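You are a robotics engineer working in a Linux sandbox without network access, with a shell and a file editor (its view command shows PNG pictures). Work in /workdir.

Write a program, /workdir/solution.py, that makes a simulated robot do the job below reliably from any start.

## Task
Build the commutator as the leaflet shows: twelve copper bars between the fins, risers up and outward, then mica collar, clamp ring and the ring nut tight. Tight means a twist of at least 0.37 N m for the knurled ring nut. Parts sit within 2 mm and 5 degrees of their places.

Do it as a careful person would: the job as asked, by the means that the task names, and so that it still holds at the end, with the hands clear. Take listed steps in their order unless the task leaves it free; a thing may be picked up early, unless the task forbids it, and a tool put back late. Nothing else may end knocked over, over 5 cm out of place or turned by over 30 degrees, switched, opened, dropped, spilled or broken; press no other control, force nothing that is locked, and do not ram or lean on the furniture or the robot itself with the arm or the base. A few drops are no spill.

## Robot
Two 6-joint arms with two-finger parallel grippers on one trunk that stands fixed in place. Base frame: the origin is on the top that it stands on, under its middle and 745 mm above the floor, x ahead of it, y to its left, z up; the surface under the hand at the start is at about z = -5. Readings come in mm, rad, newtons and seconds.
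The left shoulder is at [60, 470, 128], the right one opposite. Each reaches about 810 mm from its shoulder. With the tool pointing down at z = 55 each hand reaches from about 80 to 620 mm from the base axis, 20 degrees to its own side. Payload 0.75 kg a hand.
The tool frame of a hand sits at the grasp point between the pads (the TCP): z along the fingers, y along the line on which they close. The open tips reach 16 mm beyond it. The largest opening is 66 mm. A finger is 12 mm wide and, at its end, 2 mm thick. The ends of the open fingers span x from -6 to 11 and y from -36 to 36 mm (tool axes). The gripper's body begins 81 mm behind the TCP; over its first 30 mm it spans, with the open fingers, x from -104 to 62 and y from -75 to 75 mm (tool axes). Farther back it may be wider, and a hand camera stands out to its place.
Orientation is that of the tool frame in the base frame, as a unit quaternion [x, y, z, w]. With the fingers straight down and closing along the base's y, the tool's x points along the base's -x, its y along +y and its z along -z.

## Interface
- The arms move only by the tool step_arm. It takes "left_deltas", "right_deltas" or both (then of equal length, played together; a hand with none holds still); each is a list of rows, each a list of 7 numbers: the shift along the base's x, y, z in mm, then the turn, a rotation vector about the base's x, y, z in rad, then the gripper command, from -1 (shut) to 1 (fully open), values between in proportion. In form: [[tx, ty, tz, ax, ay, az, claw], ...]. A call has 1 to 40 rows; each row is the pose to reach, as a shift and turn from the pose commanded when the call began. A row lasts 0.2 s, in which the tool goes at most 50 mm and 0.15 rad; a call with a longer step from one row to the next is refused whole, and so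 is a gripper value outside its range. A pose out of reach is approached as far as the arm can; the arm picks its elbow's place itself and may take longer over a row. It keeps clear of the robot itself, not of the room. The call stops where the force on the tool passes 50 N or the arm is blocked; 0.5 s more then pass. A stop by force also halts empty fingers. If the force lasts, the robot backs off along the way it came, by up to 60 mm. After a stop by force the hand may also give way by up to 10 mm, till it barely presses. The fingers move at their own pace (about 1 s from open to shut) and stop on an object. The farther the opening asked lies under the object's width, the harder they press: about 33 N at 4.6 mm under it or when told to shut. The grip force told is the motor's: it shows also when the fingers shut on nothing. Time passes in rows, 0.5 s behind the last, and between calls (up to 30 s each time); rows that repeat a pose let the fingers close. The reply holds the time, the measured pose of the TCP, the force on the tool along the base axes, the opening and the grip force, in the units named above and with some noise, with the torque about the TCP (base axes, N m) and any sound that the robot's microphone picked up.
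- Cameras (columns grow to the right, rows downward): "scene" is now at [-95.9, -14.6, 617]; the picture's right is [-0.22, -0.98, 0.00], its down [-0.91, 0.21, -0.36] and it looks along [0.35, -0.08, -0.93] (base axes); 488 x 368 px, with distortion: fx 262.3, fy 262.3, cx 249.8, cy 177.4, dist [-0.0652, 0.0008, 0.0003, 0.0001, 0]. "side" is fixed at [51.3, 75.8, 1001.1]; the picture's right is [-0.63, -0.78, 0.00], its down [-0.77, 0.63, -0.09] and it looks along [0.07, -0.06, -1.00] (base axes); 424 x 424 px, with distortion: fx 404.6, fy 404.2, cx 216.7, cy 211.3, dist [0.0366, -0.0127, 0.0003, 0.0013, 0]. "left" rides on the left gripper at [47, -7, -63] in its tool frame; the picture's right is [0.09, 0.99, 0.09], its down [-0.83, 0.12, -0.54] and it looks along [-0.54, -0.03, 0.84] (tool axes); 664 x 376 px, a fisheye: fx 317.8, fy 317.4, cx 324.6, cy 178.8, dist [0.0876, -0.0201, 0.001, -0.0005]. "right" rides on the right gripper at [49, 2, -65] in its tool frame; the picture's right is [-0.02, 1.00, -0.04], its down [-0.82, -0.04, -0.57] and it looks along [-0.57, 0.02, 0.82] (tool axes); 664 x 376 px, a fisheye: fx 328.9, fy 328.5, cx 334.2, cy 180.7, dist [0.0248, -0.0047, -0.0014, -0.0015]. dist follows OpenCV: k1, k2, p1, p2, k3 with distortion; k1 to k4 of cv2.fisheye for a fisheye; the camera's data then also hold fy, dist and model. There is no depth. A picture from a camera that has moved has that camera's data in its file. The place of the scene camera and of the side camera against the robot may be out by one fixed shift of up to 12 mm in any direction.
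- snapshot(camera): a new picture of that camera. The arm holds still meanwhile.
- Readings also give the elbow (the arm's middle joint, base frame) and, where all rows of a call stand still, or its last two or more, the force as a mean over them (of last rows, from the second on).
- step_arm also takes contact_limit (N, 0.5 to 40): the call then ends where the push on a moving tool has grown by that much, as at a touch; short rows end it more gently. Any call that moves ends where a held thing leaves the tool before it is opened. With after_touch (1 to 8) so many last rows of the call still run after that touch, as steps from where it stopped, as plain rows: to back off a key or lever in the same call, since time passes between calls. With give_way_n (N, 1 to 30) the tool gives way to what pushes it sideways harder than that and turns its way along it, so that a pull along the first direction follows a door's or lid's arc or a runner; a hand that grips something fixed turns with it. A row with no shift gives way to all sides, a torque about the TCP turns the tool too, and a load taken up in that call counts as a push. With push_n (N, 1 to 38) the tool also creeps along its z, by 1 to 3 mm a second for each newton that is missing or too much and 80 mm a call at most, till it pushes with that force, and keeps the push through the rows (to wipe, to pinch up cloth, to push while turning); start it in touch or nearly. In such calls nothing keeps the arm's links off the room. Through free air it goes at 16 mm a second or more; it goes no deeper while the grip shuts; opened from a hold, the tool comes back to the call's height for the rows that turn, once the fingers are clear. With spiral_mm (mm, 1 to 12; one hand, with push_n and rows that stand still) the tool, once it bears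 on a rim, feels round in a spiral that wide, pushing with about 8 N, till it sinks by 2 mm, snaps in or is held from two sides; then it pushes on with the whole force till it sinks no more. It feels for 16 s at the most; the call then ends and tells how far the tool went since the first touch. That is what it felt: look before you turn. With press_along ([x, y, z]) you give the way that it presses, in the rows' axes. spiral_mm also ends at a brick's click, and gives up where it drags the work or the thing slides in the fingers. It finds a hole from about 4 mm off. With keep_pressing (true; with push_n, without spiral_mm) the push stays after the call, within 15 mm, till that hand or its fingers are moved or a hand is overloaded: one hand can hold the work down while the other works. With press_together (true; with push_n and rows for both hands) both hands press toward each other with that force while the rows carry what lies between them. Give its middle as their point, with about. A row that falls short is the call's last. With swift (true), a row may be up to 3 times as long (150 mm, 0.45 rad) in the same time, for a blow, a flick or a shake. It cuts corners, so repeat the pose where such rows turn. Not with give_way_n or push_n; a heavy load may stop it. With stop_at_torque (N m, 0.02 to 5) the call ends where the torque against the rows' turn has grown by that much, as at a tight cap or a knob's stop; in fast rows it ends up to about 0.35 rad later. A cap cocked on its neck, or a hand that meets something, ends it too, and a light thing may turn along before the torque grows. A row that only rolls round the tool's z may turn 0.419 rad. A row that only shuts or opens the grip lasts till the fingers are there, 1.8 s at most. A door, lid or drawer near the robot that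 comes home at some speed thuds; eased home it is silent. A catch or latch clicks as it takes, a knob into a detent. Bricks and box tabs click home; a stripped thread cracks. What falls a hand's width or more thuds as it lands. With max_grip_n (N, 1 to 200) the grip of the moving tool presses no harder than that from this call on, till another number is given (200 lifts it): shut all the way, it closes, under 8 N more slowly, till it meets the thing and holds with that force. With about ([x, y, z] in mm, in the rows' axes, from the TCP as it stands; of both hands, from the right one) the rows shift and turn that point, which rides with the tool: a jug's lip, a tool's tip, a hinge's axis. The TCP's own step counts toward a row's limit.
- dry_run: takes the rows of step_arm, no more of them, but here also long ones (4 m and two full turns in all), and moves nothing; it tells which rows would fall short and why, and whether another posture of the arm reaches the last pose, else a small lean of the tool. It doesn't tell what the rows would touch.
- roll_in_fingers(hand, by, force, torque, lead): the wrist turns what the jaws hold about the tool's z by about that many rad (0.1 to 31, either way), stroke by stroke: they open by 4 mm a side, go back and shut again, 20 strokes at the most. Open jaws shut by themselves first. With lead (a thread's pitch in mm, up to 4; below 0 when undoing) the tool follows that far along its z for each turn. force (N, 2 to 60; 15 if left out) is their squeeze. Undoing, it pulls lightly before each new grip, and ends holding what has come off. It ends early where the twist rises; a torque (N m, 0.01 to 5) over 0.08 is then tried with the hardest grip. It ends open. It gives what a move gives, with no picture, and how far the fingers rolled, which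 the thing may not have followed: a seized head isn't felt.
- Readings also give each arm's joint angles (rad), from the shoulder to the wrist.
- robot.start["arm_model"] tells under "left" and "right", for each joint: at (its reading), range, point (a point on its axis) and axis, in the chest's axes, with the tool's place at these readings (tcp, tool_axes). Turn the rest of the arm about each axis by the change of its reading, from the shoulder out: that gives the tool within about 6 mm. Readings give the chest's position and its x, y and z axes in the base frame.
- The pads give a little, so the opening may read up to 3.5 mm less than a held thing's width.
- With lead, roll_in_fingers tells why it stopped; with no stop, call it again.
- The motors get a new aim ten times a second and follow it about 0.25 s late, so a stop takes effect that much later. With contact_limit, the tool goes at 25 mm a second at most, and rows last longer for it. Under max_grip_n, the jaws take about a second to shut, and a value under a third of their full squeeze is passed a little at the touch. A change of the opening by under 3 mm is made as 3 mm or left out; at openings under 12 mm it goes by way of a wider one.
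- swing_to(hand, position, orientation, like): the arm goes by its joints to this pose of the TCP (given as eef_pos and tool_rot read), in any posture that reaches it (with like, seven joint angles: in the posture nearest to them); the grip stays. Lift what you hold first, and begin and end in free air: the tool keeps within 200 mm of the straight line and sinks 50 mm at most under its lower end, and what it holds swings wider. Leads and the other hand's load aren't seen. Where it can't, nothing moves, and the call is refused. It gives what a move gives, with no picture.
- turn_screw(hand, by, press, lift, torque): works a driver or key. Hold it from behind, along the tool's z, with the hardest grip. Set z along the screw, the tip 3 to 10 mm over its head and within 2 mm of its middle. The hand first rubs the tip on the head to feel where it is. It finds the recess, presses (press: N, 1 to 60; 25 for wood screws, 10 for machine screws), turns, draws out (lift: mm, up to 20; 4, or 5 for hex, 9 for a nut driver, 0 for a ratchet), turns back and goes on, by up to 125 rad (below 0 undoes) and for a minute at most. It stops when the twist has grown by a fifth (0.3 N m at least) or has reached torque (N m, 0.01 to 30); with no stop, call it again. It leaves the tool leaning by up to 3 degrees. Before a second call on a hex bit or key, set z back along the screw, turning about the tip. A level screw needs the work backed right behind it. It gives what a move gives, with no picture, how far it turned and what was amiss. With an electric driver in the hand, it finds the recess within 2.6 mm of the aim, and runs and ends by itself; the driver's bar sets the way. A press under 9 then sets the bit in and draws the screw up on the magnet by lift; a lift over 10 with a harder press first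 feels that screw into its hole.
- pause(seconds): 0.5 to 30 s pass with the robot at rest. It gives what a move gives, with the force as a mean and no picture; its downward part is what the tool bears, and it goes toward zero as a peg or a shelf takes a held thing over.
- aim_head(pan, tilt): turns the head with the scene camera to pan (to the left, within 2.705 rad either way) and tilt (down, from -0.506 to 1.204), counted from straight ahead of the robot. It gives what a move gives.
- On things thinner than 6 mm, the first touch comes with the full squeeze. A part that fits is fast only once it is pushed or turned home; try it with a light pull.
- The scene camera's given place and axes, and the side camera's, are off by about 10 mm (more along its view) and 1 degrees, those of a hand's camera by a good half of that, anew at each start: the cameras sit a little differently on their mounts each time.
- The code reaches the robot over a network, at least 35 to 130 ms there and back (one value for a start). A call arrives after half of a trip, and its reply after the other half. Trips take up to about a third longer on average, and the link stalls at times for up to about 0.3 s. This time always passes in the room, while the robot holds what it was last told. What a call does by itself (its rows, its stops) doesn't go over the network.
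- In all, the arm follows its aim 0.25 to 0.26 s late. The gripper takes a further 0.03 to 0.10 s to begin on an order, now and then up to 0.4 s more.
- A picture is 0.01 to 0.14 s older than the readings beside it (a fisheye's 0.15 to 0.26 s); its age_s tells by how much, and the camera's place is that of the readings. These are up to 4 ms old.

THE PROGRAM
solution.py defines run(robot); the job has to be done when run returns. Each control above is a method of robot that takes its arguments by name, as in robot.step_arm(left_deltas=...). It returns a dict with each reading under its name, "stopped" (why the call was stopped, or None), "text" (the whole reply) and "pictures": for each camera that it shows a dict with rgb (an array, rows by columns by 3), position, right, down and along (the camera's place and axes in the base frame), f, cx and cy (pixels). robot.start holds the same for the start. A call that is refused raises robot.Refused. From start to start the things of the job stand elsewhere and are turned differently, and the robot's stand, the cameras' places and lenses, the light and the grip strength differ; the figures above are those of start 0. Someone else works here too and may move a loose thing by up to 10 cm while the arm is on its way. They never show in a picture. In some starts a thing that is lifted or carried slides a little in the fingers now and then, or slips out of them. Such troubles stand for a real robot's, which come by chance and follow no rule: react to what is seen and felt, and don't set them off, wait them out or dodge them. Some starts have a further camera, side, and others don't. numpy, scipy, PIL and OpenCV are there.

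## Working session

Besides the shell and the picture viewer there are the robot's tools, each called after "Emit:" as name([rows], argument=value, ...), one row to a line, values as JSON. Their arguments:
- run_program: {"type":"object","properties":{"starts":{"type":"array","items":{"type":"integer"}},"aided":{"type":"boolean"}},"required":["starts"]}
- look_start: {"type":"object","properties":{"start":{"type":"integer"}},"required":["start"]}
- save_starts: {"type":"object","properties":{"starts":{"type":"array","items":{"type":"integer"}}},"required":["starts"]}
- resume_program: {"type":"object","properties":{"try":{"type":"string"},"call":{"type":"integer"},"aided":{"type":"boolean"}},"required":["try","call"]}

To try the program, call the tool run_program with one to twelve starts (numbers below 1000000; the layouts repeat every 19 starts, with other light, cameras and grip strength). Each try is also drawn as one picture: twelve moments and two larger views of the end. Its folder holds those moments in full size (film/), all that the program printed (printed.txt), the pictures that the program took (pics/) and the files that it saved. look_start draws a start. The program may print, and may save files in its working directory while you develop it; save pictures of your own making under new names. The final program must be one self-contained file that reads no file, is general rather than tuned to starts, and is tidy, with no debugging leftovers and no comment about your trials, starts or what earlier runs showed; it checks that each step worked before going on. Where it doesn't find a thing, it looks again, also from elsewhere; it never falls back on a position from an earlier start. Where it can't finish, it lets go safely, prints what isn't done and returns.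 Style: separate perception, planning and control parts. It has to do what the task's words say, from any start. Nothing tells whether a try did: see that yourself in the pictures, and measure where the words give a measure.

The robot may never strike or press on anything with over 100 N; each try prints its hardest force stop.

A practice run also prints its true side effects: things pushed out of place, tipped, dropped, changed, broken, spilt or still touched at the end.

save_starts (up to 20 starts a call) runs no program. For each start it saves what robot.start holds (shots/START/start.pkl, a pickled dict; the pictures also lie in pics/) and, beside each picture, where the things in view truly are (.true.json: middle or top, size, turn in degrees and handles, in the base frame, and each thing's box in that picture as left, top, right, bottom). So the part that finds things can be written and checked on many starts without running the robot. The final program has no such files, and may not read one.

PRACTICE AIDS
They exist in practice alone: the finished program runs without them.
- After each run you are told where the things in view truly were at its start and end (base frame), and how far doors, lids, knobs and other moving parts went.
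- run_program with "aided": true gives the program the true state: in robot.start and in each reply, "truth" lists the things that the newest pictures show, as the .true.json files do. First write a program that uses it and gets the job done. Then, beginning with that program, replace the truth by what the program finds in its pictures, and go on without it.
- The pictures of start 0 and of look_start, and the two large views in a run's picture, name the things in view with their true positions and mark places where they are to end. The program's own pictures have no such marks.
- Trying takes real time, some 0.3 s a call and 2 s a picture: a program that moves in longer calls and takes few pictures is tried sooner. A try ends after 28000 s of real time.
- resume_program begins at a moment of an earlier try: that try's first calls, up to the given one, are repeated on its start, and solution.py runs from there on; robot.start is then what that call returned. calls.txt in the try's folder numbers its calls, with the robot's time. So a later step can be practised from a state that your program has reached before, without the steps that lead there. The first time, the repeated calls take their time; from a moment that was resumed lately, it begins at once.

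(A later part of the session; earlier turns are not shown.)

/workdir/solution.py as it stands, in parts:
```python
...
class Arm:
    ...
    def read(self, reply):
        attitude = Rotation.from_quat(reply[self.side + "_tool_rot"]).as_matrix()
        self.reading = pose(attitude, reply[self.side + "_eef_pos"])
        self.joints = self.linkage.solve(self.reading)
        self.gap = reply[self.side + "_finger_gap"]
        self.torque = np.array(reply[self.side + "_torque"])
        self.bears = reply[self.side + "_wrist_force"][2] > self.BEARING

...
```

Emit:
run_program(starts=[760024,760025,760026,760027,760028,760029,760030])

```text
start 760024: the program ran to its end; ended at 1069 s after 488 calls; force stops 0; side effects: none; picture: runs/049_start760024/film.png
truly, at the start (base frame, mm): copper bar middle [159.0, 187.0, 29.0], turned -14.0 degrees; copper bar middle [156.0, 142.0, 29.0], turned -3.0 degrees; copper bar middle [154.0, 97.0, 29.0], turned -3.0 degrees; copper bar middle [228.0, 183.0, 29.0], turned -2.0 degrees; copper bar middle [226.0, 138.0, 29.0], turned -3.0 degrees; copper bar middle [224.0, 94.0, 29.0], turned -3.0 degrees; copper bar middle [196.0, -203.0, 29.0], turned -3.0 degrees; copper bar middle [193.0, -247.0, 29.0], turned -3.0 degrees; copper bar middle [190.0, -291.0, 29.0], turned -14.0 degrees; copper bar middle [265.0, -207.0, 29.0], turned -3.0 degrees; copper bar middle [263.0, -252.0, 29.0], turned -3.0 degrees; copper bar middle [260.0, -296.0, 29.0], turned -3.0 degrees; mica collar middle [419.0, 152.0, 8.0], turned -71.0 degrees; steel clamp ring middle [391.0, -250.0, 10.0], turned -93.0 degrees; knurled ring nut middle [495.0, -300.0, 5.0], turned -62.0 degrees; pocket block middle [186.0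, 140.0, 7.0], turned -93.0 degrees
truly, at the end (base frame, mm): copper bar middle [276.0, -18.0, 47.0], turned 116.0 degrees; copper bar middle [259.0, -32.0, 47.0], turned 146.0 degrees; copper bar middle [252.0, -53.0, 47.0], turned 177.0 degrees; copper bar middle [333.0, -36.0, 47.0], turned 27.0 degrees; copper bar middle [319.0, -19.0, 47.0], turned 57.0 degrees; copper bar middle [297.0, -12.0, 47.0], turned 87.0 degrees; copper bar middle [257.0, -75.0, 47.0], turned -153.0 degrees; copper bar middle [271.0, -92.0, 47.0], turned -123.0 degrees; copper bar middle [293.0, -99.0, 47.0], turned -93.0 degrees; copper bar middle [314.0, -94.0, 47.0], turned -63.0 degrees; copper bar middle [338.0, -58.0, 47.0], turned -4.0 degrees; copper bar middle [331.0, -80.0, 47.0], turned -34.0 degrees; mica collar middle [295.0, -56.0, 68.0], turned -97.0 degrees; steel clamp ring middle [295.0, -55.0, 72.0], turned -119.0 degrees; knurled ring nut middle [295.0, -56.0, 90.0], turned 126.0 degrees; pocket block middle [223.0, -249.0, 7.0], turned -93.0 degrees
Done: twelve bars, the collar and the clamp ring are fitted, and the ring nut is tight.

start 760025: the program ran to its end; ended at 1118 s after 491 calls; force stops 0; side effects: none; picture: runs/049_start760025/film.png
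truly, at the start (base frame, mm): copper bar middle [164.0, 176.0, 23.0], turned 2.0 degrees; copper bar middle [165.0, 129.0, 23.0], turned 10.0 degrees; copper bar middle [166.0, 86.0, 23.0], turned 2.0 degrees; copper bar middle [233.0, 177.0, 23.0], turned -8.0 degrees; copper bar middle [234.0, 133.0, 23.0], turned 2.0 degrees; copper bar middle [236.0, 88.0, 23.0], turned 2.0 degrees; copper bar middle [201.0, -204.0, 23.0], turned -22.0 degrees; copper bar middle [176.0, -241.0, 23.0], turned -34.0 degrees; copper bar middle [151.0, -278.0, 23.0], turned -34.0 degrees; copper bar middle [258.0, -243.0, 23.0], turned -34.0 degrees; copper bar middle [233.0, -280.0, 23.0], turned -34.0 degrees; copper bar middle [208.0, -317.0, 23.0], turned -34.0 degrees; mica collar middle [351.0, 177.0, 2.0], turned -103.0 degrees; steel clamp ring middle [378.0, -147.0, 4.0], turned -79.0 degrees; knurled ring nut middle [344.0, -287.0, -1.0], turned -64.0 degrees; leaflet middle [562.0, -106.0, 127.0], turned -100.0 degrees
truly, at the end (base frame, mm): copper bar middle [251.0, -5.0, 41.0], turned 113.0 degrees; copper bar middle [233.0, -18.0, 41.0], turned 143.0 degrees; copper bar middle [225.0, -39.0, 41.0], turned 173.0 degrees; copper bar middle [307.0, -27.0, 41.0], turned 23.0 degrees; copper bar middle [293.0, -10.0, 41.0], turned 53.0 degrees; copper bar middle [273.0, -2.0, 41.0], turned 84.0 degrees; copper bar middle [263.0, -86.0, 41.0], turned -97.0 degrees; copper bar middle [242.0, -78.0, 41.0], turned -127.0 degrees; copper bar middle [228.0, -61.0, 41.0], turned -157.0 degrees; copper bar middle [311.0, -49.0, 41.0], turned -8.0 degrees; copper bar middle [302.0, -71.0, 41.0], turned -38.0 degrees; copper bar middle [285.0, -84.0, 41.0], turned -67.0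 degrees; mica collar middle [268.0, -44.0, 62.0], turned -88.0 degrees; steel clamp ring middle [269.0, -43.0, 66.0], turned -109.0 degrees; knurled ring nut middle [268.0, -44.0, 84.0], turned -6.0 degrees; pocket block middle [200.0, -258.0, 1.0], turned -124.0 degrees
Done: twelve bars, the collar and the clamp ring are fitted, and the ring nut is tight.

start 760026: the program ran to its end; ended at 1134 s after 512 calls; force stops 0; side effects: none; picture: runs/049_start760026/film.png
truly, at the start (base frame, mm): copper bar middle [207.0, 198.0, 24.0], turned -15.0 degrees; copper bar middle [196.0, 155.0, 24.0], turned -15.0 degrees; copper bar middle [185.0, 113.0, 24.0], turned -15.0 degrees; copper bar middle [273.0, 180.0, 24.0], turned -15.0 degrees; copper bar middle [262.0, 138.0, 24.0], turned -15.0 degrees; copper bar middle [251.0, 96.0, 24.0], turned -26.0 degrees; copper bar middle [169.0, -164.0, 24.0], turned -2.0 degrees; copper bar middle [162.0, -206.0, 24.0], turned -10.0 degrees; copper bar middle [154.0, -249.0, 24.0], turned -10.0 degrees; copper bar middle [236.0, -175.0, 24.0], turned -10.0 degrees; copper bar middle [228.0, -218.0, 24.0], turned -10.0 degrees; copper bar middle [221.0, -261.0, 24.0], turned -10.0 degrees; mica collar middle [313.0, -196.0, 3.0], turned -103.0 degrees; steel clamp ring middle [379.0, 50.0, 5.0], turned 57.0 degrees; knurled ring nut middle [294.0, -288.0, 0.0], turned -94.0 degrees; pocket block middle [190.0, -211.0, 2.0], turned -100.0 degrees
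truly, at the end (base frame, mm): copper bar middle [217.0, 27.0, 41.0], turned 108.0 degrees; copper bar middle [199.0, 15.0, 41.0], turned 138.0 degrees; copper bar middle [189.0, -4.0, 41.0], turned 169.0 degrees; copper bar middle [270.0, 1.0, 41.0], turned 18.0 degrees; copper bar middle [258.0, 19.0, 41.0], turned 49.0 degrees; copper bar middle [238.0, 29.0, 41.0], turned 78.0 degrees; copper bar middle [190.0, -25.0, 41.0], turned -161.0 degrees; copper bar middle [202.0, -44.0, 41.0], turned -131.0 degrees; copper bar middle [222.0, -53.0, 41.0], turned -102.0 degrees; copper bar middle [262.0, -40.0, 41.0], turned -42.0 degrees; copper bar middle [272.0, -21.0, 41.0], turned -11.0 degrees; copper bar middle [243.0, -51.0, 41.0], turned -72.0 degrees; mica collar middle [230.0, -13.0, 61.0], turned -69.0 degrees; steel clamp ring middle [230.0, -13.0, 65.0], turned 68.0 degrees; knurled ring nut middle [230.0, -12.0, 83.0], turned 16.0 degrees; pocket block middle [189.0, -211.0, 2.0], turned -100.0 degrees
Done: twelve bars, the collar and the clamp ring are fitted, and the ring nut is tight.

start 760027: the program ran to its end; ended at 1053 s after 475 calls; force stops 0; side effects: none; picture: runs/049_start760027/film.png
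truly, at the start (base frame, mm): copper bar middle [151.0, 246.0, 22.0], turned 4.0 degrees; copper bar middle [155.0, 202.0, 22.0], turned 4.0 degrees; copper bar middle [158.0, 157.0, 22.0], turned 13.0 degrees; copper bar middle [221.0, 252.0, 22.0], turned 4.0 degrees; copper bar middle [224.0, 207.0, 22.0], turned 4.0 degrees; copper bar middle [228.0, 162.0, 22.0], turned 16.0 degrees; copper bar middle [171.0, -148.0, 22.0], turned 14.0 degrees; copper bar middle [177.0, -193.0, 22.0], turned 19.0 degrees; copper bar middle [183.0, -237.0, 22.0], turned 7.0 degrees; copper bar middle [240.0, -140.0, 22.0], turned 7.0 degrees; copper bar middle [246.0, -184.0, 22.0], turned 7.0 degrees; copper bar middle [252.0, -228.0, 22.0], turned 7.0 degrees; mica collar middle [406.0, -244.0, 1.0], turned -66.0 degrees; steel clamp ring middle [328.0, 237.0, 3.0], turned -97.0 degrees; knurled ring nut middle [348.0, -181.0, -2.0], turned -131.0 degrees; pocket block middle [206.0, -189.0, 0.0], turned -83.0 degrees
truly, at the end (base frame, mm): copper bar middle [253.0, 44.0, 40.0], turned 94.0 degrees; copper bar middle [232.0, 37.0, 40.0], turned 124.0 degrees; copper bar middle [218.0, 20.0, 40.0], turned 154.0 degrees; copper bar middle [292.0, 25.0, 40.0], turned 34.0 degrees; copper bar middle [299.0, 5.0, 40.0], turned 5.0 degrees; copper bar middle [275.0, 40.0, 40.0], turned 65.0 degrees; copper bar middle [221.0, -23.0, 40.0], turned -145.0 degrees; copper bar middle [213.0, -2.0, 40.0], turned -176.0 degrees; copper bar middle [238.0, -37.0, 40.0], turned -116.0 degrees; copper bar middle [260.0, -41.0, 40.0], turned -86.0 degrees; copper bar middle [281.0, -34.0, 40.0], turned -56.0 degrees; copper bar middle [296.0, -17.0, 40.0], turned -26.0 degrees;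 mica collar middle [257.0, 1.0, 61.0], turned -84.0 degrees; steel clamp ring middle [257.0, 0.0, 65.0], turned -93.0 degrees; knurled ring nut middle [256.0, 1.0, 83.0], turned 83.0 degrees; pocket block middle [206.0, -189.0, 0.0], turned -83.0 degrees
Done: twelve bars, the collar and the clamp ring are fitted, and the ring nut is tight.

start 760028: the program ran to its end; ended at 1547 s after 642 calls; force stops 0; side effects: none; picture: runs/049_start760028/film.png
truly, at the start (base frame, mm): copper bar middle [121.0, 251.0, 22.0], turned 8.0 degrees; copper bar middle [127.0, 209.0, 22.0], turned 20.0 degrees; copper bar middle [133.0, 166.0, 22.0], turned 14.0 degrees; copper bar middle [187.0, 260.0, 22.0], turned 8.0 degrees; copper bar middle [193.0, 218.0, 22.0], turned 8.0 degrees; copper bar middle [198.0, 175.0, 22.0], turned 8.0 degrees; copper bar middle [157.0, -76.0, 22.0], turned 8.0 degrees; copper bar middle [163.0, -118.0, 22.0], turned 8.0 degrees; copper bar middle [169.0, -161.0, 22.0], turned 8.0 degrees; copper bar middle [223.0, -67.0, 22.0], turned 8.0 degrees; copper bar middle [229.0, -109.0, 22.0], turned 8.0 degrees; copper bar middle [235.0, -151.0, 22.0], turned 8.0 degrees; mica collar middle [363.0, -240.0, 2.0], turned 18.0 degrees; steel clamp ring middle [353.0, -47.0, 4.0], turned -77.0 degrees; knurled ring nut middle [353.0, 145.0, -1.0], turned -98.0 degrees; leaflet middle [510.0, 134.0, 131.0], turned -80.0 degrees
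truly, at the end (base frame, mm): copper bar middle [189.0, 104.0, 39.0], turned 97.0 degrees; copper bar middle [170.0, 95.0, 39.0], turned 127.0 degrees; copper bar middle [157.0, 79.0, 39.0], turned 157.0 degrees; copper bar middle [236.0, 69.0, 39.0], turned 8.0 degrees; copper bar middle [227.0, 89.0, 39.0], turned 38.0 degrees; copper bar middle [210.0, 102.0, 39.0], turned 68.0 degrees; copper bar middle [233.0, 48.0, 39.0], turned -21.0 degrees; copper bar middle [154.0, 58.0, 39.0], turned -173.0 degrees; copper bar middle [179.0, 26.0, 39.0], turned -113.0 degrees; copper bar middle [200.0, 22.0, 39.0], turned -83.0 degrees; copper bar middle [220.0, 31.0, 39.0], turned -53.0 degrees; copper bar middle [163.0, 39.0, 39.0], turned -142.0 degrees; mica collar middle [195.0, 64.0, 59.0], turned -109.0 degrees; steel clamp ring middle [195.0, 65.0, 63.0], turned -92.0 degrees; knurled ring nut middle [195.0, 63.0, 81.0], turned 94.0 degrees; leaflet middle [510.0, 134.0, 131.0], turned -80.0 degrees
Done: twelve bars, the collar and the clamp ring are fitted, and the ring nut is tight.

start 760029: the program ran to its end; ended at 1182 s after 517 calls; force stops 0; side effects: none; picture: runs/049_start760029/film.png
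truly, at the start (base frame, mm): copper bar middle [171.0, 156.0, 29.0], turned -18.0 degrees; copper bar middle [157.0, 113.0, 29.0], turned -18.0 degrees; copper bar middle [143.0, 70.0, 29.0], turned -7.0 degrees; copper bar middle [237.0, 134.0, 29.0], turned -18.0 degrees; copper bar middle [223.0, 91.0, 29.0], turned -18.0 degrees; copper bar middle [209.0, 48.0, 29.0], turned -22.0 degrees; copper bar middle [193.0, -248.0, 29.0], turned 23.0 degrees; copper bar middle [211.0, -290.0, 29.0], turned 23.0 degrees; copper bar middle [229.0, -331.0, 29.0], turned 23.0 degrees; copper bar middle [257.0, -221.0, 29.0], turned 23.0 degrees; copper bar middle [275.0, -262.0, 29.0], turned 23.0 degrees; copper bar middle [293.0, -303.0, 29.0], turned 14.0 degrees; mica collar middle [428.0, 177.0, 8.0], turned -109.0 degrees; steel clamp ring middle [424.0, -208.0, 10.0], turned -88.0 degrees; knurled ring nut middle [348.0, -349.0, 4.0], turned -144.0 degrees; pocket block middle [185.0, 104.0, 7.0], turned -108.0 degrees
truly, at the end (base frame, mm): copper bar middle [329.0, -20.0, 47.0], turned 83.0 degrees; copper bar middle [289.0, -37.0, 47.0], turned 143.0 degrees; copper bar middle [281.0, -57.0, 47.0], turned 173.0 degrees; copper bar middle [350.0, -29.0, 47.0], turned 53.0 degrees; copper bar middle [307.0, -23.0, 47.0], turned 113.0 degrees; copper bar middle [364.0, -46.0, 47.0], turned 23.0 degrees; copper bar middle [285.0, -80.0, 47.0], turned -156.0 degrees; copper bar middle [298.0, -98.0, 47.0], turned -126.0 degrees; copper bar middle [359.0, -89.0, 47.0], turned -38.0 degrees; copper bar middle [319.0, -106.0, 47.0], turned -96.0 degrees; copper bar middle [341.0, -103.0, 47.0], turned -67.0 degrees; copper bar middle [367.0, -69.0, 47.0],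 turned -7.0 degrees; mica collar middle [325.0, -63.0, 68.0], turned -94.0 degrees; steel clamp ring middle [324.0, -63.0, 72.0], turned 152.0 degrees; knurled ring nut middle [324.0, -63.0, 90.0], turned 115.0 degrees; pocket block middle [238.0, -278.0, 7.0], turned -67.0 degrees
Done: twelve bars, the collar and the clamp ring are fitted, and the ring nut is tight.

start 760030: the program ran to its end; ended at 1118 s after 472 calls; force stops 0; side effects: none; picture: runs/049_start760030/film.png
truly, at the start (base frame, mm): copper bar middle [30.0, 199.0, 22.0], turned -1.0 degrees; copper bar middle [29.0, 156.0, 22.0], turned -1.0 degrees; copper bar middle [28.0, 113.0, 22.0], turned -9.0 degrees; copper bar middle [98.0, 198.0, 22.0], turned -1.0 degrees; copper bar middle [97.0, 154.0, 22.0], turned 2.0 degrees; copper bar middle [96.0, 110.0, 22.0], turned -1.0 degrees; copper bar middle [78.0, -188.0, 22.0], turned 3.0 degrees; copper bar middle [80.0, -232.0, 22.0], turned 3.0 degrees; copper bar middle [83.0, -275.0, 22.0], turned 3.0 degrees; copper bar middle [146.0, -184.0, 22.0], turned 3.0 degrees; copper bar middle [148.0, -228.0, 22.0], turned 3.0 degrees; copper bar middle [150.0, -272.0, 22.0], turned -9.0 degrees; mica collar middle [292.0, -150.0, 2.0], turned -110.0 degrees; steel clamp ring middle [262.0, 132.0, 4.0], turned -54.0 degrees; knurled ring nut middle [292.0, -263.0, -2.0], turned -101.0 degrees; leaflet middle [514.0, 33.0, 125.0], turned -88.0 degrees
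truly, at the end (base frame, mm): copper bar middle [206.0, 18.0, 40.0], turned 88.0 degrees; copper bar middle [185.0, 13.0, 40.0], turned 118.0 degrees; copper bar middle [169.0, -1.0, 40.0], turned 148.0 degrees; copper bar middle [241.0, -4.0, 40.0], turned 29.0 degrees; copper bar middle [226.0, 13.0, 40.0], turned 59.0 degrees; copper bar middle [247.0, -25.0, 40.0], turned -3.0 degrees; copper bar middle [167.0, -44.0, 40.0], turned -151.0 degrees; copper bar middle [183.0, -59.0, 40.0], turned -121.0 degrees; copper bar middle [163.0, -23.0, 40.0], turned 179.0 degrees; copper bar middle [204.0, -66.0, 40.0], turned -91.0 degrees; copper bar middle [225.0, -61.0, 40.0], turned -60.0 degrees; copper bar middle [241.0, -46.0, 40.0], turned -32.0 degrees; mica collar middle [205.0, -24.0, 60.0], turned -93.0 degrees; steel clamp ring middle [205.0, -25.0, 64.0], turned -57.0 degrees; knurled ring nut middle [205.0, -24.0, 82.0], turned -114.0 degrees; pocket block middle [109.0, -230.0, 1.0], turned -87.0 degrees
Done: twelve bars, the collar and the clamp ring are fitted, and the ring nut is tight.
```

```bash
cd /workdir && cat tmp/s4.py; sed -i 's/036/04[89]/' tmp/s4.py; python tmp/s4.py
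```

```text
import glob,json,numpy as np,os
for r in sorted(glob.glob('runs/036_*')):
    calls=[l.split() for l in open(r+'/calls.txt')]; snaps=[int(c[0]) for c in calls if c[-1]=='snapshot']
    js=[f for f in sorted(glob.glob(r+'/pics/*.json')) if 'true' not in f and not os.path.basename(f).startswith('000')]
    z=np.array([json.load(open(f))['position'][2] for f in js]); hi=z>232
    runs=[];i=0
    while i<len(z):
        j=i
        while j<len(z) and hi[j]: j+=1
        if j-i>=10: runs.append((os.path.basename(js[i])[:-5],j-i,snaps[i-1] if len(snaps)==len(js) else None,snaps[i] if len(snaps)==len(js) else None))
        i=j+1
    print(r,len(snaps),len(js),runs[1:])
runs/048_start760012 173 173 [('197_left', 18, 151, 163), ('478_left', 18, 417, 428), ('625_right', 18, 565, 570)]
runs/048_start760013 115 115 [('156_left', 18, 120, 127)]
runs/048_start760014 94 94 []
runs/048_start760015 95 95 []
runs/048_start760016 93 93 []
runs/048_start760017 93 93 []
runs/048_start760018 94 94 []
runs/048_start760019 146 146 [('276_right', 18, 225, 237), ('504_left', 18, 442, 453)]
runs/048_start760020 93 93 []
runs/048_start760021 112 112 [('411_right', 18, 361, 366)]
runs/048_start760022 131 131 [('342_right', 18, 295, 299), ('425_right', 18, 371, 377)]
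runs/048_start760023 93 93 []
runs/049_start760024 92 92 []
runs/049_start760025 95 95 []
runs/049_start760026 94 94 []
runs/049_start760027 92 92 []
runs/049_start760028 145 145 [('245_right', 18, 199, 208), ('363_right', 18, 308, 319)]
runs/049_start760029 93 93 []
runs/049_start760030 93 93 []
```

```bash
cd /workdir && cat src/*.py | cmp - solution.py && cmp solution.py solution_final_ctx9.py.bak && echo same && wc -l solution.py && python -c "import ast;ast.parse(open('solution.py').read());print('parses')" && grep -n "open(\|np.load\|pickle\|truth\|imwrite\|\.save(" solution.py; ls; ls -d */ ; ls -d runs/* tries/* 2>/dev/null | tail -30
```

```text
same
2043 solution.py
parses
__pycache__
dev
pics
runs
shots
solution.py
solution_final_ctx8.py.bak
solution_final_ctx9.py.bak
src
src_ctx3
src_ctx5a
src_ctx6a
src_ctx7a
src_ctx7b
src_ctx8a
src_ctx9a
start0
tmp
__pycache__/
dev/
pics/
runs/
shots/
src/
src_ctx3/
src_ctx5a/
src_ctx6a/
src_ctx7a/
src_ctx7b/
src_ctx8a/
src_ctx9a/
start0/
tmp/
runs/045_start45003
runs/045_start45006
runs/045_start45008
runs/046_start45001
runs/046_start45003
runs/046_start45008
runs/047_start46001
runs/047_start46002
runs/047_start46003
runs/047_start46004
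runs/047_start46005
runs/048_start760012
runs/048_start760013
runs/048_start760014
runs/048_start760015
runs/048_start760016
runs/048_start760017
runs/048_start760018
runs/048_start760019
runs/048_start760020
runs/048_start760021
runs/048_start760022
runs/048_start760023
runs/049_start760024
runs/049_start760025
runs/049_start760026
runs/049_start760027
runs/049_start760028
runs/049_start760029
runs/049_start760030
```

```bash
cd /workdir && grep -n "^def \|^class \|^    def \|^# " solution.py
```

```text
15:# ======================================================================================
16:# Geometry
17:# ======================================================================================
24:def pose(rotation=None, position=(0, 0, 0)):
32:def shift(x=0.0, y=0.0, z=0.0):
36:def rotation(vector):
40:def turn(axis, angle):
44:def rotation_vector(matrix):
48:def inverse(frame):
52:def apply(frame, points):
56:def moved(frame, twist):
61:def difference(goal, frame):
66:def heading(frame):
70:def lean(frame):
74:def upright(frame):
78:def wrapped(angle, period=2 * np.pi):
82:def length(vectors):
86:def unit(vectors):
90:def swing(axis, a, b):
95:# ======================================================================================
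96:# Perception: shapes
97:# ======================================================================================
100:class Shape:
103:    def __init__(self, spacing=1.5):
112:    def add(self, points, tangents, weight):
117:    def count(self, extent):
120:    def line(self, *corners, weight=1.0):
125:    def circle(self, radius, z, weight=1.0, centre=(0, 0), start=0.0, span=2 * np.pi):
132:    def wall(self, radius, z0, z1):
136:    def hull(self, corners):
139:    def tube(self, inner, outer, z0, z1):
142:    def scaled(self, factor):
150:    def outline(self, eye):
161:    def clearance(self, points):
169:    def hides(self, eye, points, margin=-0.2):
201:# ======================================================================================
202:# Perception: the parts at their nominal size
203:# ======================================================================================
206:class Hub:
220:    def turned_parts(cls):
239:    def shape(cls):
261:class Bar:
273:    def middle():
277:    def body():
282:    def shape(cls, sunk=0.0):
308:class Round:
314:    def middle(cls):
318:    def body(cls):
325:    def shape(cls):
340:class Collar(Round):
346:class ClampRing(Round):
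352:class Nut(Round):
362:class Fingers:
370:    def shape(gap):
387:    def solid(gap):
396:    def bulk(gap):
404:# ======================================================================================
405:# Perception: pictures, and fitting shapes to them
406:# ======================================================================================
409:class View:
415:    def __init__(self, picture):
428:    def project(self, points):
440:    def rays(self, pixels):
446:    def inside(self, pixels, border=3):
450:    def sample(image, pixels):
455:    def unhidden(self, points, blockers):
463:    def edges(self, shape, frame, blockers=()):
475:    def steps(self, pixels, normals, reach):
488:    def sensitivity(self, points, normals):
494:    def edge_maps(self):
509:class Fit:
519:    def __init__(self, frame, score=0.0, sight=0.0, information=None):
524:def stepped(frame, twist):
529:def root_of(information, floor):
535:def attraction(offsets, strength, expected, width):
542:def refine(view, shape, start, doubt, blockers=(), prior=None, widths=(3.0, 1.5, 0.9)):
567:def grid(*spans):
576:def sweep(view, shape, frame, travels, blockers=(), samples=160):
593:def locate(view, shape, expected, doubt, blockers=(), keep=4):
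616:# ======================================================================================
617:# Perception: finding things in the base frame
618:# ======================================================================================
621:class Look(View):
626:    def __init__(self, picture, arm):
640:    def tool(self):
644:    def camera(self):
647:    def blockers(self, things):
651:    def find(self, shape, expected, doubt, things=(), method=locate):
657:    def share(self, mask, points):
663:    def distance(self, points):
666:    def shows(self, points, share):
670:    def sweep(self, shape, place, travels, samples):
674:    def scan(self, shape, attitudes, tiles):
684:    def votes(self, colour, points, things):
698:def distinct(candidates, spacing, middle=(0, 0, 0)):
707:def all_attitudes(spins, step=15 * DEG):
717:def agree(looks, shape, place, doubt, things):
729:def tumble(looks, shape, places, doubt, things):
740:# ======================================================================================
741:# Perception: where the hands and their cameras truly are
742:# ======================================================================================
745:class Calibration:
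750:    def __init__(self, arms):
756:    def see_fingers(self, arm, views):
772:    def spot_hub(self, looks):
788:    def see_hub(self, look, doubt):
800:    def unpacked(self, values):
805:    def misfits(self, values):
817:    def solve(self):
826:# ======================================================================================
827:# Perception: what stands where
828:# ======================================================================================
831:class Part:
832:    def __init__(self, kind, place, score=1.0):
836:    def middle(self):
840:    def fallen(self):
843:    def sits_on(self, seat):
850:class Scene:
855:    def __init__(self, hub, scale):
864:    def seats(self, kind):
874:    def parts(self, kind):
877:    def lacks(self, kind):
880:    def in_rack(self, part):
883:    def things(self, without=None):
888:    def obstacles(self):
898:    def clearances(self, points, without=None):
907:    def candidates(self, kind, looks, attitudes, height):
920:    def judged(self, kind, place, looks, tilt=0.02):
933:    def search(self, looks):
948:    def note_racks(self):
955:    def block(self, spot):
962:    def landing(self, spot):
968:    def stray_copper(self, looks):
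980:    def stray_rings(self, kind, looks):
989:    def suspects(self, kind, looks, near):
994:    def explained(self, part):
1000:    def seated(self, kind, looks, point):
1010:    def identify(self, kind, looks, point):
1028:    def add(self, part):
1036:# ======================================================================================
1037:# Planning: the arms' kinematics
1038:# ======================================================================================
1041:class Linkage:
1050:    def __init__(self, model, chest):
1062:    def chain(self, joints):
1072:    def forward(self, joints):
1075:    def span(self, tool):
1079:    def slack(self, tool):
1083:    def overhang(self, joints):
1087:    def solve(self, tool):
1106:    def unfolded(self, tool, room):
1112:    def line(self, start, end, step, turn_step):
1134:# ======================================================================================
1135:# Planning: grips, and which arm takes what where
1136:# ======================================================================================
1139:def width(kind, scale):
1144:def pinch(x, z, facing, tilt):
1149:def grips(kind, scale, tilt):
1157:def holds(kind, scale):
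1172:def spins(kind):
1177:def slant(tool):
1182:class Plan:
1188:    def __init__(self, arm, part, spin, grip, wide, spare=16.0):
1197:    def pick(self):
1200:    def close_at(self, tool):
1206:def cheapest(plans):
1210:class Planner:
1220:    def __init__(self, arms, head):
1224:    def nearest(self, point):
1227:    def in_work_area(self, points):
1232:    def strain(self, arm, tool, opening, scene=None, without=None, rise=70.0):
1256:    def lookout(arm, x, y, yaw=90, tilt=0):
1260:    def parking(self, arm):
1263:    def survey(self, arm, count):
1268:    def facing(arm, point):
1273:    def hub_views(self, arm, hub):
1278:    def close_views(self, arm, point, scene):
1292:    def priced(self, plan, scene, extra):
1298:    def note(self, plan):
1301:    def choose(self, scene, kind, busy):
1320:    def put(self, scene, plan, seat):
1333:    def pairing(self, scene, kind, parts):
1349:    def rescue(self, scene, part):
1364:    def handover(self, scene, plan):
1377:    def clearing(self, scene, plan):
1403:    def route(self, start, goal, obstacles, hang, radius):
1420:# ======================================================================================
1421:# Control
1422:# ======================================================================================
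1425:class Trouble(Exception):
1429:class Lag:
1440:    def __init__(self, linkage):
1446:    def restart(self):
1450:    def effects(self, joints, directions, load):
1461:    def aim(self, joints, directions, load):
1465:    def learn(self, joints, directions, load, reached):
1474:    def travel(self, angle):
1478:class Arm:
1488:    def __init__(self, robot, side):
1500:    def read(self, reply):
1509:    def tool(self):
1512:    def joints_for(self, tool):
1515:    def within_rows(self, aims):
1523:    def play(self, aims, **options):
1542:    def move(self, *goals, step=40.0, touching=False):
1560:    def settle(self, goal, within=1.5, tries=3):
1570:    def touch_down(self, goal):
1577:    def relax(self):
1581:    def roll(self, angle, pitch, step=0.04, **options):
1589:    def picture(self):
1592:    def grip(self, opening):
1597:class Hands:
1602:    def __init__(self, robot):
1608:    def in_turn(self):
1611:    def look(self):
1614:    def travel(self, goal, hang=40.0, radius=50.0):
1618:    def park(self, but=None):
1625:    def use(self, arm):
1629:    def sight(self, part, doubt, tilt):
1640:    def forget(self, part, reason):
1647:    def grasp(self, plan, doubt=6.0, tilt=0.025):
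1664:    def take(self, plan):
1671:    def release(self, spare):
1681:    def see_held(self):
1694:    def carry(self, place):
1698:    def hand_over(self):
1711:    def set_down(self):
1725:    def free(self):
1737:class Scout:
1740:    def __init__(self, hands):
1744:    def visit(self, arm, poses):
1754:    def survey(self):
1758:    def finger_views(self, arm):
1765:    def explore(self):
1782:    def examine(self, scene, kind, points):
1793:    def track_down(self, scene, kind, points):
1802:    def seek(self, scene, kind):
1823:class Builder:
1829:    def __init__(self, robot):
1836:    def arm(self):
1840:    def scene(self):
1845:    def as_seen(self, look, seat, kind, place):
1852:    def insert_bar(self, plan):
1871:    def slip_on(self, plan):
1888:    def inspect(self, plan):
1907:    def fit(self, kind):
1923:    def over_nut(self, height, wind):
1938:    def twist(self):
1942:    def run_down(self, step):
1956:    def wring(self):
1967:    def tighten(self):
1991:    def step(self):
2002:    def build(self):
2019:    def leave(self):
2026:    def undone(self):
2034:def run(robot):
```

```bash
cd /workdir && sed -n 1595,2043p solution.py
```

```text
class Hands:
    """Moves one arm at a time, and takes, hands over and lets go of parts."""

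    WEIGHTS = {Bar: 1.1, Collar: 0.3, ClampRing: 2.7, Nut: 1.2}

    def __init__(self, robot):
        self.arms = [Arm(robot, side) for side in ("left", "right")]
        self.planner = Planner(self.arms, robot.start["pictures"]["scene"]["position"])
        self.scene = self.held = None

    def in_turn(self):
        return sorted(self.arms, key=lambda arm: arm is not self.arm)

    def look(self):
        return Look(self.arm.picture(), self.arm)

    def travel(self, goal, hang=40.0, radius=50.0):
        obstacles = self.scene.obstacles() if self.scene else np.zeros((0, 4))
        self.arm.move(*self.planner.route(self.arm.tool, goal, obstacles, hang, radius))

    def park(self, but=None):
        for arm in self.in_turn():
            parking = self.planner.parking(arm)
            if arm is not but and length(difference(parking, arm.tool)) > 20:
                self.arm = arm
                self.travel(parking)

    def use(self, arm):
        self.park(but=arm)
        self.arm = arm

    def sight(self, part, doubt, tilt):
        """Looks at a part again before the fingers come close to it."""
        kind, things = part.kind, self.scene.things(part)
        if self.held:
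            things = [(Fingers.solid(self.held.arm.gap), part.place @ self.held.grip)]
        spin = 0.02 * doubt if kind is Bar else 0.001
        fit = self.look().find(self.scene.resting[kind], part.place, [doubt] * 3 + [tilt, tilt, spin], things)
        if fit.score < Fit.FAINT:
            self.forget(part, f"a {kind.NAME} is not where it was seen")
        part.place = fit.place

    def forget(self, part, reason):
        """Gives up on a part until it has been found anew."""
        if part in self.scene.loose:
            self.scene.loose.remove(part)
            self.scene.lost = part.middle
        raise Trouble(reason)

    def grasp(self, plan, doubt=6.0, tilt=0.025):
        arm, part, name = self.arm, plan.part, plan.part.kind.NAME
        arm.opening = 36 if part.kind is Bar else Fingers.OPEN
        self.travel(plan.pick @ shift(z=-2 * doubt - (23 if part.kind is Bar else 48)))
        self.sight(part, doubt, tilt)
        arm.opening = plan.opening
        arm.settle(plan.pick @ shift(z=-16))
        self.sight(part, 2, tilt)
        if arm.move(plan.pick, step=20, touching=True)[:3] @ plan.pick[:3, 2] > 5:
            self.forget(part, f"something keeps the fingers from a {name}")
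        arm.settle(plan.pick, tries=2)
        arm.grip(0)
        if abs(arm.gap - plan.width) > 4:
            self.forget(part, f"the grip missed a {name}")
        plan.close_at(arm.tool)
        self.held, arm.load = plan, self.WEIGHTS[part.kind]

    def take(self, plan):
        self.use(plan.arm)
        self.planner.note(plan)
        self.grasp(plan)
        self.scene.loose.remove(plan.part)
        self.arm.move(shift(z=22) @ self.arm.tool, step=8)

    def release(self, spare):
        """Stops pressing, opens the fingers by so much and draws them back."""
        arm = self.arm
        if self.held and self.held.arm is arm:
            self.held = None
        arm.load = 0.0
        arm.relax()
        arm.grip(min(arm.gap + spare, Fingers.OPEN))
        arm.move(arm.tool @ shift(z=-22), step=8)

    def see_held(self):
        """Sees how the part lies in the fingers, where it may have slid or swung. Returns the look."""
        plan, look = self.held, self.look()
        kind, pads = plan.part.kind, shift(*Fingers.PAD)
        doubt = [1.5, 3, 3, 0.08, 0.03, 0.03] if kind is Bar else [3, 3, 3, 0.06, 0.06, 0.001]
        for angle in (0, -10, 10, -20, 20):
            expected = look.tool @ pads @ turn(Y, angle * DEG) @ inverse(plan.grip @ pads)
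            fit = look.find(self.scene.shapes[kind], expected, doubt)
            if fit.score > Fit.SOUND:
                plan.grip = inverse(fit.place) @ look.tool
                break
        return look

    def carry(self, place):
        """Brings the held part to a pose, high enough for it to turn over on the way."""
        self.travel(place @ self.held.grip, 85, 70)

    def hand_over(self):
        """Lets the other hand take the held part in its usual grip."""
        giver, taking = self.arm, self.planner.handover(self.scene, self.held)
        self.carry(taking.part.place)
        giver.settle(taking.part.place @ self.held.grip, within=3)
        taking.part.place = giver.tool @ inverse(self.held.grip)
        self.arm = taking.arm
        self.grasp(taking, 10, 0.08)
        self.arm = giver
        self.release(12)
        giver.move(giver.tool @ shift(z=-60))
        self.use(taking.arm)

    def set_down(self):
        """Puts the held part on the table, at another spot if something holds the hand up on its way down."""
        arm, plan = self.arm, self.held
        for _ in range(3):
            place = self.planner.clearing(self.scene, plan)
            self.carry(shift(z=20) @ place)
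            self.see_held()
            arm.settle(shift(z=12) @ place @ plan.grip)
            if arm.touch_down(place @ plan.grip) < 9:
                break
            self.scene.block(place[:2, 3])
        self.scene.loose.append(Part(plan.part.kind, pose(place[:3, :3], (arm.tool @ inverse(plan.grip))[:3, 3])))
        self.release(12)

    def free(self):
        """After a setback: draws back an empty hand, and sets down what is still held."""
        if self.held and self.held.arm.gap < Arm.EMPTY:
            self.scene.lost = self.scene.landing(self.held.arm.tool[:2, 3])
            self.held.arm.load, self.held = 0.0, None
        if not self.held or self.held.arm is not self.arm:
            self.release(8)
        if self.held:
            self.use(self.held.arm)
            self.set_down()


class Scout:
    """Takes the hands' cameras round to find things."""

    def __init__(self, hands):
        self.hands, self.planner = hands, hands.planner
        self.surveys = itertools.count()

    def visit(self, arm, poses):
        self.hands.use(arm)
        looks = []
        for lookout in poses:
            self.hands.travel(lookout)
            if arm.opening < Fingers.OPEN:
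                arm.grip(Fingers.OPEN)
            looks.append(self.hands.look())
        return looks

    def survey(self):
        count = next(self.surveys)
        return [look for arm in self.hands.in_turn() for look in self.visit(arm, self.planner.survey(arm, count))]

    def finger_views(self, arm):
        """Yields views of the open fingers before different backgrounds."""
        arm.opening = Fingers.OPEN
        for yaw in (0, -60, 60):
            arm.move(self.planner.parking(arm) @ turn(Z, yaw * DEG))
            yield View(arm.picture())

    def explore(self):
        """Finds the hub, calibrates both hands on it, and returns the scene with the parts."""
        calibration = Calibration(self.hands.arms)
        for arm in self.hands.arms:
            if not calibration.see_fingers(arm, self.finger_views(arm)):
                raise Trouble(f"the {arm.side} camera does not show its fingers")
        looks = self.survey()
        if not calibration.spot_hub(looks):
            raise Trouble("the hub is not to be seen")
        for arm in self.hands.in_turn():
            views = self.visit(arm, self.planner.hub_views(arm, calibration.hub))
            if not sum(calibration.see_hub(look, 10) for look in views):
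                raise Trouble(f"the {arm.side} camera does not show the hub")
        scene = Scene(calibration.hub, calibration.scale)
        scene.search(looks)
        return scene

    def examine(self, scene, kind, points):
        """Looks closely round each point that is within reach, and yields what is most like the part there."""
        for point in points:
            arm = self.planner.nearest(point)
            views = self.planner.close_views(arm, point, scene)
            if len(views) > 1 and self.planner.in_work_area(point[None]):
                looks = self.visit(arm, views)
                closer = [spot for spot in scene.suspects(kind, looks, point) if length(spot - point) < 35]
                for spot in closer[:1] + [point]:
                    yield scene.seated(kind, looks, spot) or scene.identify(kind, looks, spot)

    def track_down(self, scene, kind, points):
        """The best find round the points, if there is a sound one."""
        best = Part(kind, None, 0.0)
        for part in itertools.islice(self.examine(scene, kind, points), 14):
            best = max(best, part, key=lambda candidate: candidate.score)
            if best.score > Fit.SURE:
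                break
        return best if best.score > Fit.SOUND else None

    def seek(self, scene, kind):
        """Finds a missing part: first among all that stands upright, then wherever something like it shows.

        One that seems to stand just where it was lost may be askew, so it gets a closer look too.
        """
        near = Part(kind, scene.seats(kind)[0]).middle if scene.lost is None else scene.lost
        looks = self.survey()
        scene.search(looks)
        there = [part for part in scene.parts(kind) if length(part.middle - near) < 20]
        scene.loose = [part for part in scene.loose if part not in there]
        scene.lost = None
        if there and there[0].score > Fit.SURE:
            scene.add(self.track_down(scene, kind, [there[0].middle]) or there[0])
        elif scene.lacks(kind):
            points = scene.suspects(kind, looks, near)
            part = self.track_down(scene, kind, points[:3] + [near] + points[3:])
            if part is None:
                raise Trouble(f"a {kind.NAME} is not to be found")
            scene.add(part)


class Builder:
    """Runs the job step by step, and checks each step."""

    STEPS, SETBACKS, REPEATS = 70, 16, 4
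    TIGHT, AMPLY_TIGHT = 0.42, 0.56

    def __init__(self, robot):
        self.hands = Hands(robot)
        self.scout = Scout(self.hands)
        self.drags = [0.2]
        self.tight = False

    @property
    def arm(self):
        return self.hands.arm

    @property
    def scene(self):
        return self.hands.scene

    # ------------------------------------------------------------------------------ fitting a part

    def as_seen(self, look, seat, kind, place):
        """The seat as this look shows the hub, past a part at place."""
        scene = self.scene
        hub = look.find(scene.shapes[Hub], scene.hub, [2, 2, 2, 0.01, 0.01, 0.01],
                        scene.things()[1:] + [(scene.shapes[kind], place)])
        return hub.place @ inverse(scene.hub) @ seat if hub.score > Fit.SOUND and hub.sight > 60 else seat

    def insert_bar(self, plan):
        """Lowers the bar a little outside its slot, wedges it in between the fins and pushes it down."""
        arm, tip = self.arm, turn(Y, DEG)
        above = plan.seat @ shift(8, 0, Bar.HEIGHT * self.scene.scale + 9)
        self.hands.travel(above @ plan.grip, plan.grip[2, 3] + 9, Bar.RADIUS + 8)
        for _ in range(3):
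            look = self.hands.see_held()
            seat = self.as_seen(look, plan.seat, Bar, look.tool @ inverse(plan.grip))
            arm.settle(seat @ shift(8, 0, 41) @ plan.grip, within=1.2)
            if arm.move(seat @ shift(8, 0, 20) @ tip @ plan.grip, step=6, touching=True)[2] > -5:
                arm.move(seat @ shift(-3, 0, 20) @ tip @ plan.grip, step=4, touching=True)
                arm.move(seat @ shift(-2, 0, 9) @ tip @ plan.grip, seat @ shift(z=-4) @ plan.grip,
                         step=4, touching=True)
                if (inverse(seat) @ arm.tool @ inverse(plan.grip))[2, 3] < 1.5:
                    return
            arm.move(shift(z=20) @ arm.tool, above @ plan.grip, step=8)
        self.scene.lost = Part(Bar, plan.seat).middle
        raise Trouble("a bar does not go into its slot")

    def slip_on(self, plan):
        """Lowers a round part over the shaft as far as it goes; a little to each side if it keeps catching."""
        arm, kind, k = self.arm, plan.part.kind, self.scene.scale
        top = k * (Hub.SHAFT_TOP - kind.SEAT)
        bottom = top - 10 * k if kind is Nut else 0
        self.hands.travel(plan.seat @ shift(z=top + 15) @ plan.grip, plan.grip[2, 3] + 15, kind.RADIUS + 15)
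        for aside in ((0, 0), (0, 0), (2, 0), (-2, 0), (0, 2), (0, -2)):
            seat = plan.seat @ shift(*aside)
            arm.settle(seat @ shift(z=top + 8) @ plan.grip)
            self.hands.see_held()
            arm.settle(seat @ shift(z=top + 4) @ plan.grip, within=1.0, tries=5)
            if all(arm.move(seat @ shift(z=z) @ plan.grip, step=4, touching=True)[2] > -short
                   for z, short in ((top - 8, 6.5), (min(top - 11, bottom + 10), 6.5), (bottom - 4, 8.5))):
                return
            arm.move(seat @ shift(z=top + 8) @ plan.grip, step=8, touching=True)
        raise Trouble(f"the {kind.NAME} does not go over the shaft")

    def inspect(self, plan):
        """Lets go of a part, and counts it as fitted once a look shows it in its seat."""
        scene, kind = self.scene, plan.part.kind
        scene.lost = Part(kind, plan.seat).middle
        self.hands.release(8 if kind is Bar else 12)
        self.arm.opening = 50 if kind is Bar else Fingers.OPEN
        for height, yaw in ((55, 0), (75, 40)):
            view = shift(z=height) @ plan.seat @ plan.grip
            self.arm.move(view @ turn(Z, -yaw * DEG * np.sign(self.arm.joints[5])), step=20)
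            look = self.hands.look()
            seat = self.as_seen(look, plan.seat, kind, plan.seat)
            fit = look.find(scene.shapes[kind], seat @ shift(z=6 * (kind is Nut)),
                            [2, 2, 4, 0.03, 0.03, 0.03 if kind is Bar else 0.001], scene.things())
            if fit.score > Fit.SOUND and Part(kind, fit.place).sits_on(seat):
                scene.fitted.append(Part(kind, plan.seat))
                scene.lost = None
                return
        raise Trouble(f"a {kind.NAME} is not in its seat")

    def fit(self, kind):
        """Fits one more part of this kind, or stands up one that has fallen over."""
        plan = self.hands.planner.choose(self.scene, kind, self.arm)
        if plan.cost >= Planner.IMPOSSIBLE:
            self.hands.forget(plan.part, f"a {kind.NAME} is out of reach")
        self.hands.take(plan)
        if plan.seat is None:
            if plan.from_below:
                self.hands.hand_over()
            self.hands.set_down()
        else:
            (self.insert_bar if kind is Bar else self.slip_on)(plan)
            self.inspect(plan)

    # ------------------------------------------------------------------------------ the nut

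    def over_nut(self, height, wind):
        """Opens the hand over the nut with the wrist wound back. Returns the nut's height and the pose to grip it."""
        scene, seat = self.scene, self.scene.fitted[-1].place
        grip = pinch(0, Nut.HEIGHT * scene.scale - 2, 0, 0)
        grip = turn(Z, self.arm.joints_for(seat @ grip)[5] + wind) @ grip
        self.arm.opening = width(Nut, scene.scale) + 13
        for above in (16, 40):
            self.hands.travel(seat @ shift(z=height + above) @ grip, hang=0)
            fit = self.hands.look().find(scene.shapes[Nut], seat @ shift(z=height), [2, 2, 3, 0.03, 0.03, 0.001],
                                         scene.things()[:1])
            if fit.score > Fit.FAINT:
                return fit.place[2, 3] - seat[2, 3], pose(seat[:3, :3], fit.place[:3, 3]) @ grip
        scene.lost = scene.fitted.pop().middle
        raise Trouble("the ring nut is not on the shaft")

    def twist(self):
        """The torque on the wrist beyond that of turning the nut freely."""
        return self.arm.torque[2] - np.median(self.drags)

    def run_down(self, step):
        """Turns the nut until the wrist can go no farther or the twist rises. Tells whether it rose."""
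        arm, angle = self.arm, Arm.ROLL - 0.3 - self.arm.joints[5]
        legs = int(angle / step / (Arm.ROWS - 3)) + 1
        try:
            for _ in range(legs):
                arm.roll(angle / legs, Nut.PITCH, step, stop_at_torque=0.35)
                if self.twist() > 0.15:
                    return True
                self.drags.append(arm.torque[2])
        except Trouble:
            return arm.gap > Arm.EMPTY
        return False

    def wring(self):
        """Turns on by degrees; pads that slip bite again on the nut's next facet.

        Returns the most twist that two readings in a row show.
        """
        twists = [-1.0]
        while len(twists) < 34 and min(twists[-2:]) < self.AMPLY_TIGHT:
            self.arm.roll(DEG, Nut.PITCH)
            twists.append(self.twist())
        return max(map(min, twists, twists[1:]))

    def tighten(self):
        over = shift(z=70) @ self.scene.fitted[-1].place @ DOWN
        arm = self.hands.planner.nearest(over[:3, 3])
        self.hands.use(arm)
        self.hands.travel(over @ turn(Z, -arm.joints_for(over)[5]))
        height = 6.0
        for count in range(10):
            height, grip = self.over_nut(height, Arm.ROLL - count % 3 * 10 * DEG)
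            arm.settle(grip, within=1.2, tries=4)
            arm.grip(0)
            arm.relax()
            on_nut = -4 < arm.gap - width(Nut, self.scene.scale) < 1
            tight = on_nut and self.run_down(0.1 if height > 3 else 0.05) and self.wring() > self.TIGHT
            arm.grip(min(arm.gap + 13, Fingers.OPEN))
            if tight:
                break
        else:
            raise Trouble("the fingers cannot get the ring nut tight")
        if self.over_nut(height, -arm.joints[5])[0] > 3:
            raise Trouble("the ring nut is tight above its seat")
        self.tight = True

    # ------------------------------------------------------------------------------ the whole job

    def step(self):
        if self.scene is None:
            self.hands.scene = self.scout.explore()
        kind = next(filter(self.scene.seats, KINDS), None)
        if kind is None:
            self.tighten()
        elif self.scene.lost is not None or not self.scene.parts(kind):
            self.scout.seek(self.scene, kind)
        else:
            self.fit(kind)

    def build(self):
        """Works until the job is done or setbacks keep coming; returns what stood in the way if it is not done."""
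        setbacks, steps = [], iter(range(self.STEPS))
        while True:
            try:
                if setbacks:
                    self.hands.free()
                for _ in steps:
                    self.step()
                    if self.tight:
                        return None
                return "the work makes no headway"
            except Trouble as trouble:
                setbacks.append(str(trouble))
                if len(setbacks) > self.SETBACKS or setbacks.count(setbacks[-1]) > self.REPEATS:
                    return setbacks[-1]

    def leave(self):
        """Lets go of everything and takes both hands clear of the work."""
        for _ in range(3):
            with contextlib.suppress(Trouble):
                self.hands.free()
                return self.hands.park()

    def undone(self):
        if self.scene is None:
            return "no part is fitted"
        seats = self.scene.seats
        missing = [f"{len(seats(kind))} x {kind.NAME} not fitted" for kind in KINDS if seats(kind)]
        return ", ".join(missing + ["ring nut not made tight in its seat"])


def run(robot):
    builder = Builder(robot)
    try:
        obstacle = builder.build()
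    finally:
        builder.leave()
    if obstacle:
        print(f"Not done: {builder.undone()} ({obstacle}).")
    else:
        print("Done: twelve bars, the collar and the clamp ring are fitted, and the ring nut is tight.")
```

```bash
cd /workdir && ls runs/048_start760012; cat runs/048_start760012/printed.txt; sed -n 135,158p runs/048_start760012/calls.txt | cut -c1-260; ls runs/048_start760012/pics | head -8; ls runs/048_start760012/pics | wc -l
```

```text
calls.txt
film
film.png
pics
printed.txt
solution.py
Done: twelve bars, the collar and the clamp ring are fitted, and the ring nut is tight.
135 374.6 s snapshot
136 376.4 s step_arm
137 377.6 s step_arm
138 379.9 s step_arm
139 381.9 s step_arm
140 384.9 s step_arm
141 385.9 s step_arm
142 388.2 s step_arm
143 390.2 s step_arm
144 391.8 s step_arm
145 391.9 s snapshot
146 397.3 s step_arm
147 402.1 s step_arm
148 406.8 s step_arm
149 406.9 s snapshot
150 408.7 s step_arm
151 408.8 s snapshot
152 410.3 s step_arm
153 411.5 s step_arm
154 413.8 s step_arm
155 415.8 s step_arm
156 417.7 s step_arm
157 418.7 s step_arm
158 420.7 s step_arm
000_left.json
000_left.png
000_right.json
000_right.png
000_scene.json
000_scene.png
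000_side.json
000_side.png
354
```

```bash
cd /workdir && ls runs/048_start760012/pics | grep png | sed -n 1,70p | tr '\n' ' '; echo; grep -c snapshot runs/048_start760012/calls.txt; head -3 runs/048_start760012/calls.txt; cat runs/048_start760012/pics/$(ls runs/048_start760012/pics | grep json | sed -n 30p) | head -c 800
```

```text
000_left.png 000_right.png 000_scene.png 000_side.png 005_left.png 009_right.png 012_left.png 016_left.png 020_left.png 022_left.png 025_left.png 029_left.png 031_left.png 034_left.png 038_left.png 043_right.png 047_right.png 051_right.png 054_right.png 056_right.png 060_right.png 063_right.png 065_right.png 069_right.png 073_right.png 077_right.png 083_right.png 091_left.png 094_left.png 099_left.png 104_left.png 106_left.png 115_left.png 127_left.png 130_left.png 133_left.png 141_left.png 153_left.png 157_left.png 159_left.png 166_left.png 177_left.png 182_left.png 184_left.png 197_left.png 199_left.png 202_left.png 206_left.png 209_left.png 211_left.png 213_left.png 215_left.png 217_left.png 222_right.png 224_right.png 227_right.png 231_right.png 234_right.png 236_right.png 238_right.png 240_right.png 243_right.png 250_left.png 252_left.png 255_left.png 257_left.png 262_left.png 264_left.png 267_left.png 269_left.png 
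173
1 3.8 s step_arm
2 7.7 s step_arm
3 11.3 s step_arm
{"position": [238.4, -81.9, 213.3], "right": [-0.4839, 0.8396, -0.2468], "down": [0.7719, 0.5424, 0.3317], "along": [0.4123, -0.0301, -0.9105], "f": 352.3, "cx": 351.9, "cy": 182.5, "fy": 351.9, "dist": [0.0077, -0.0079, 0.0016, 0.0007], "model": "fisheye", "age_s": 0.197}
```

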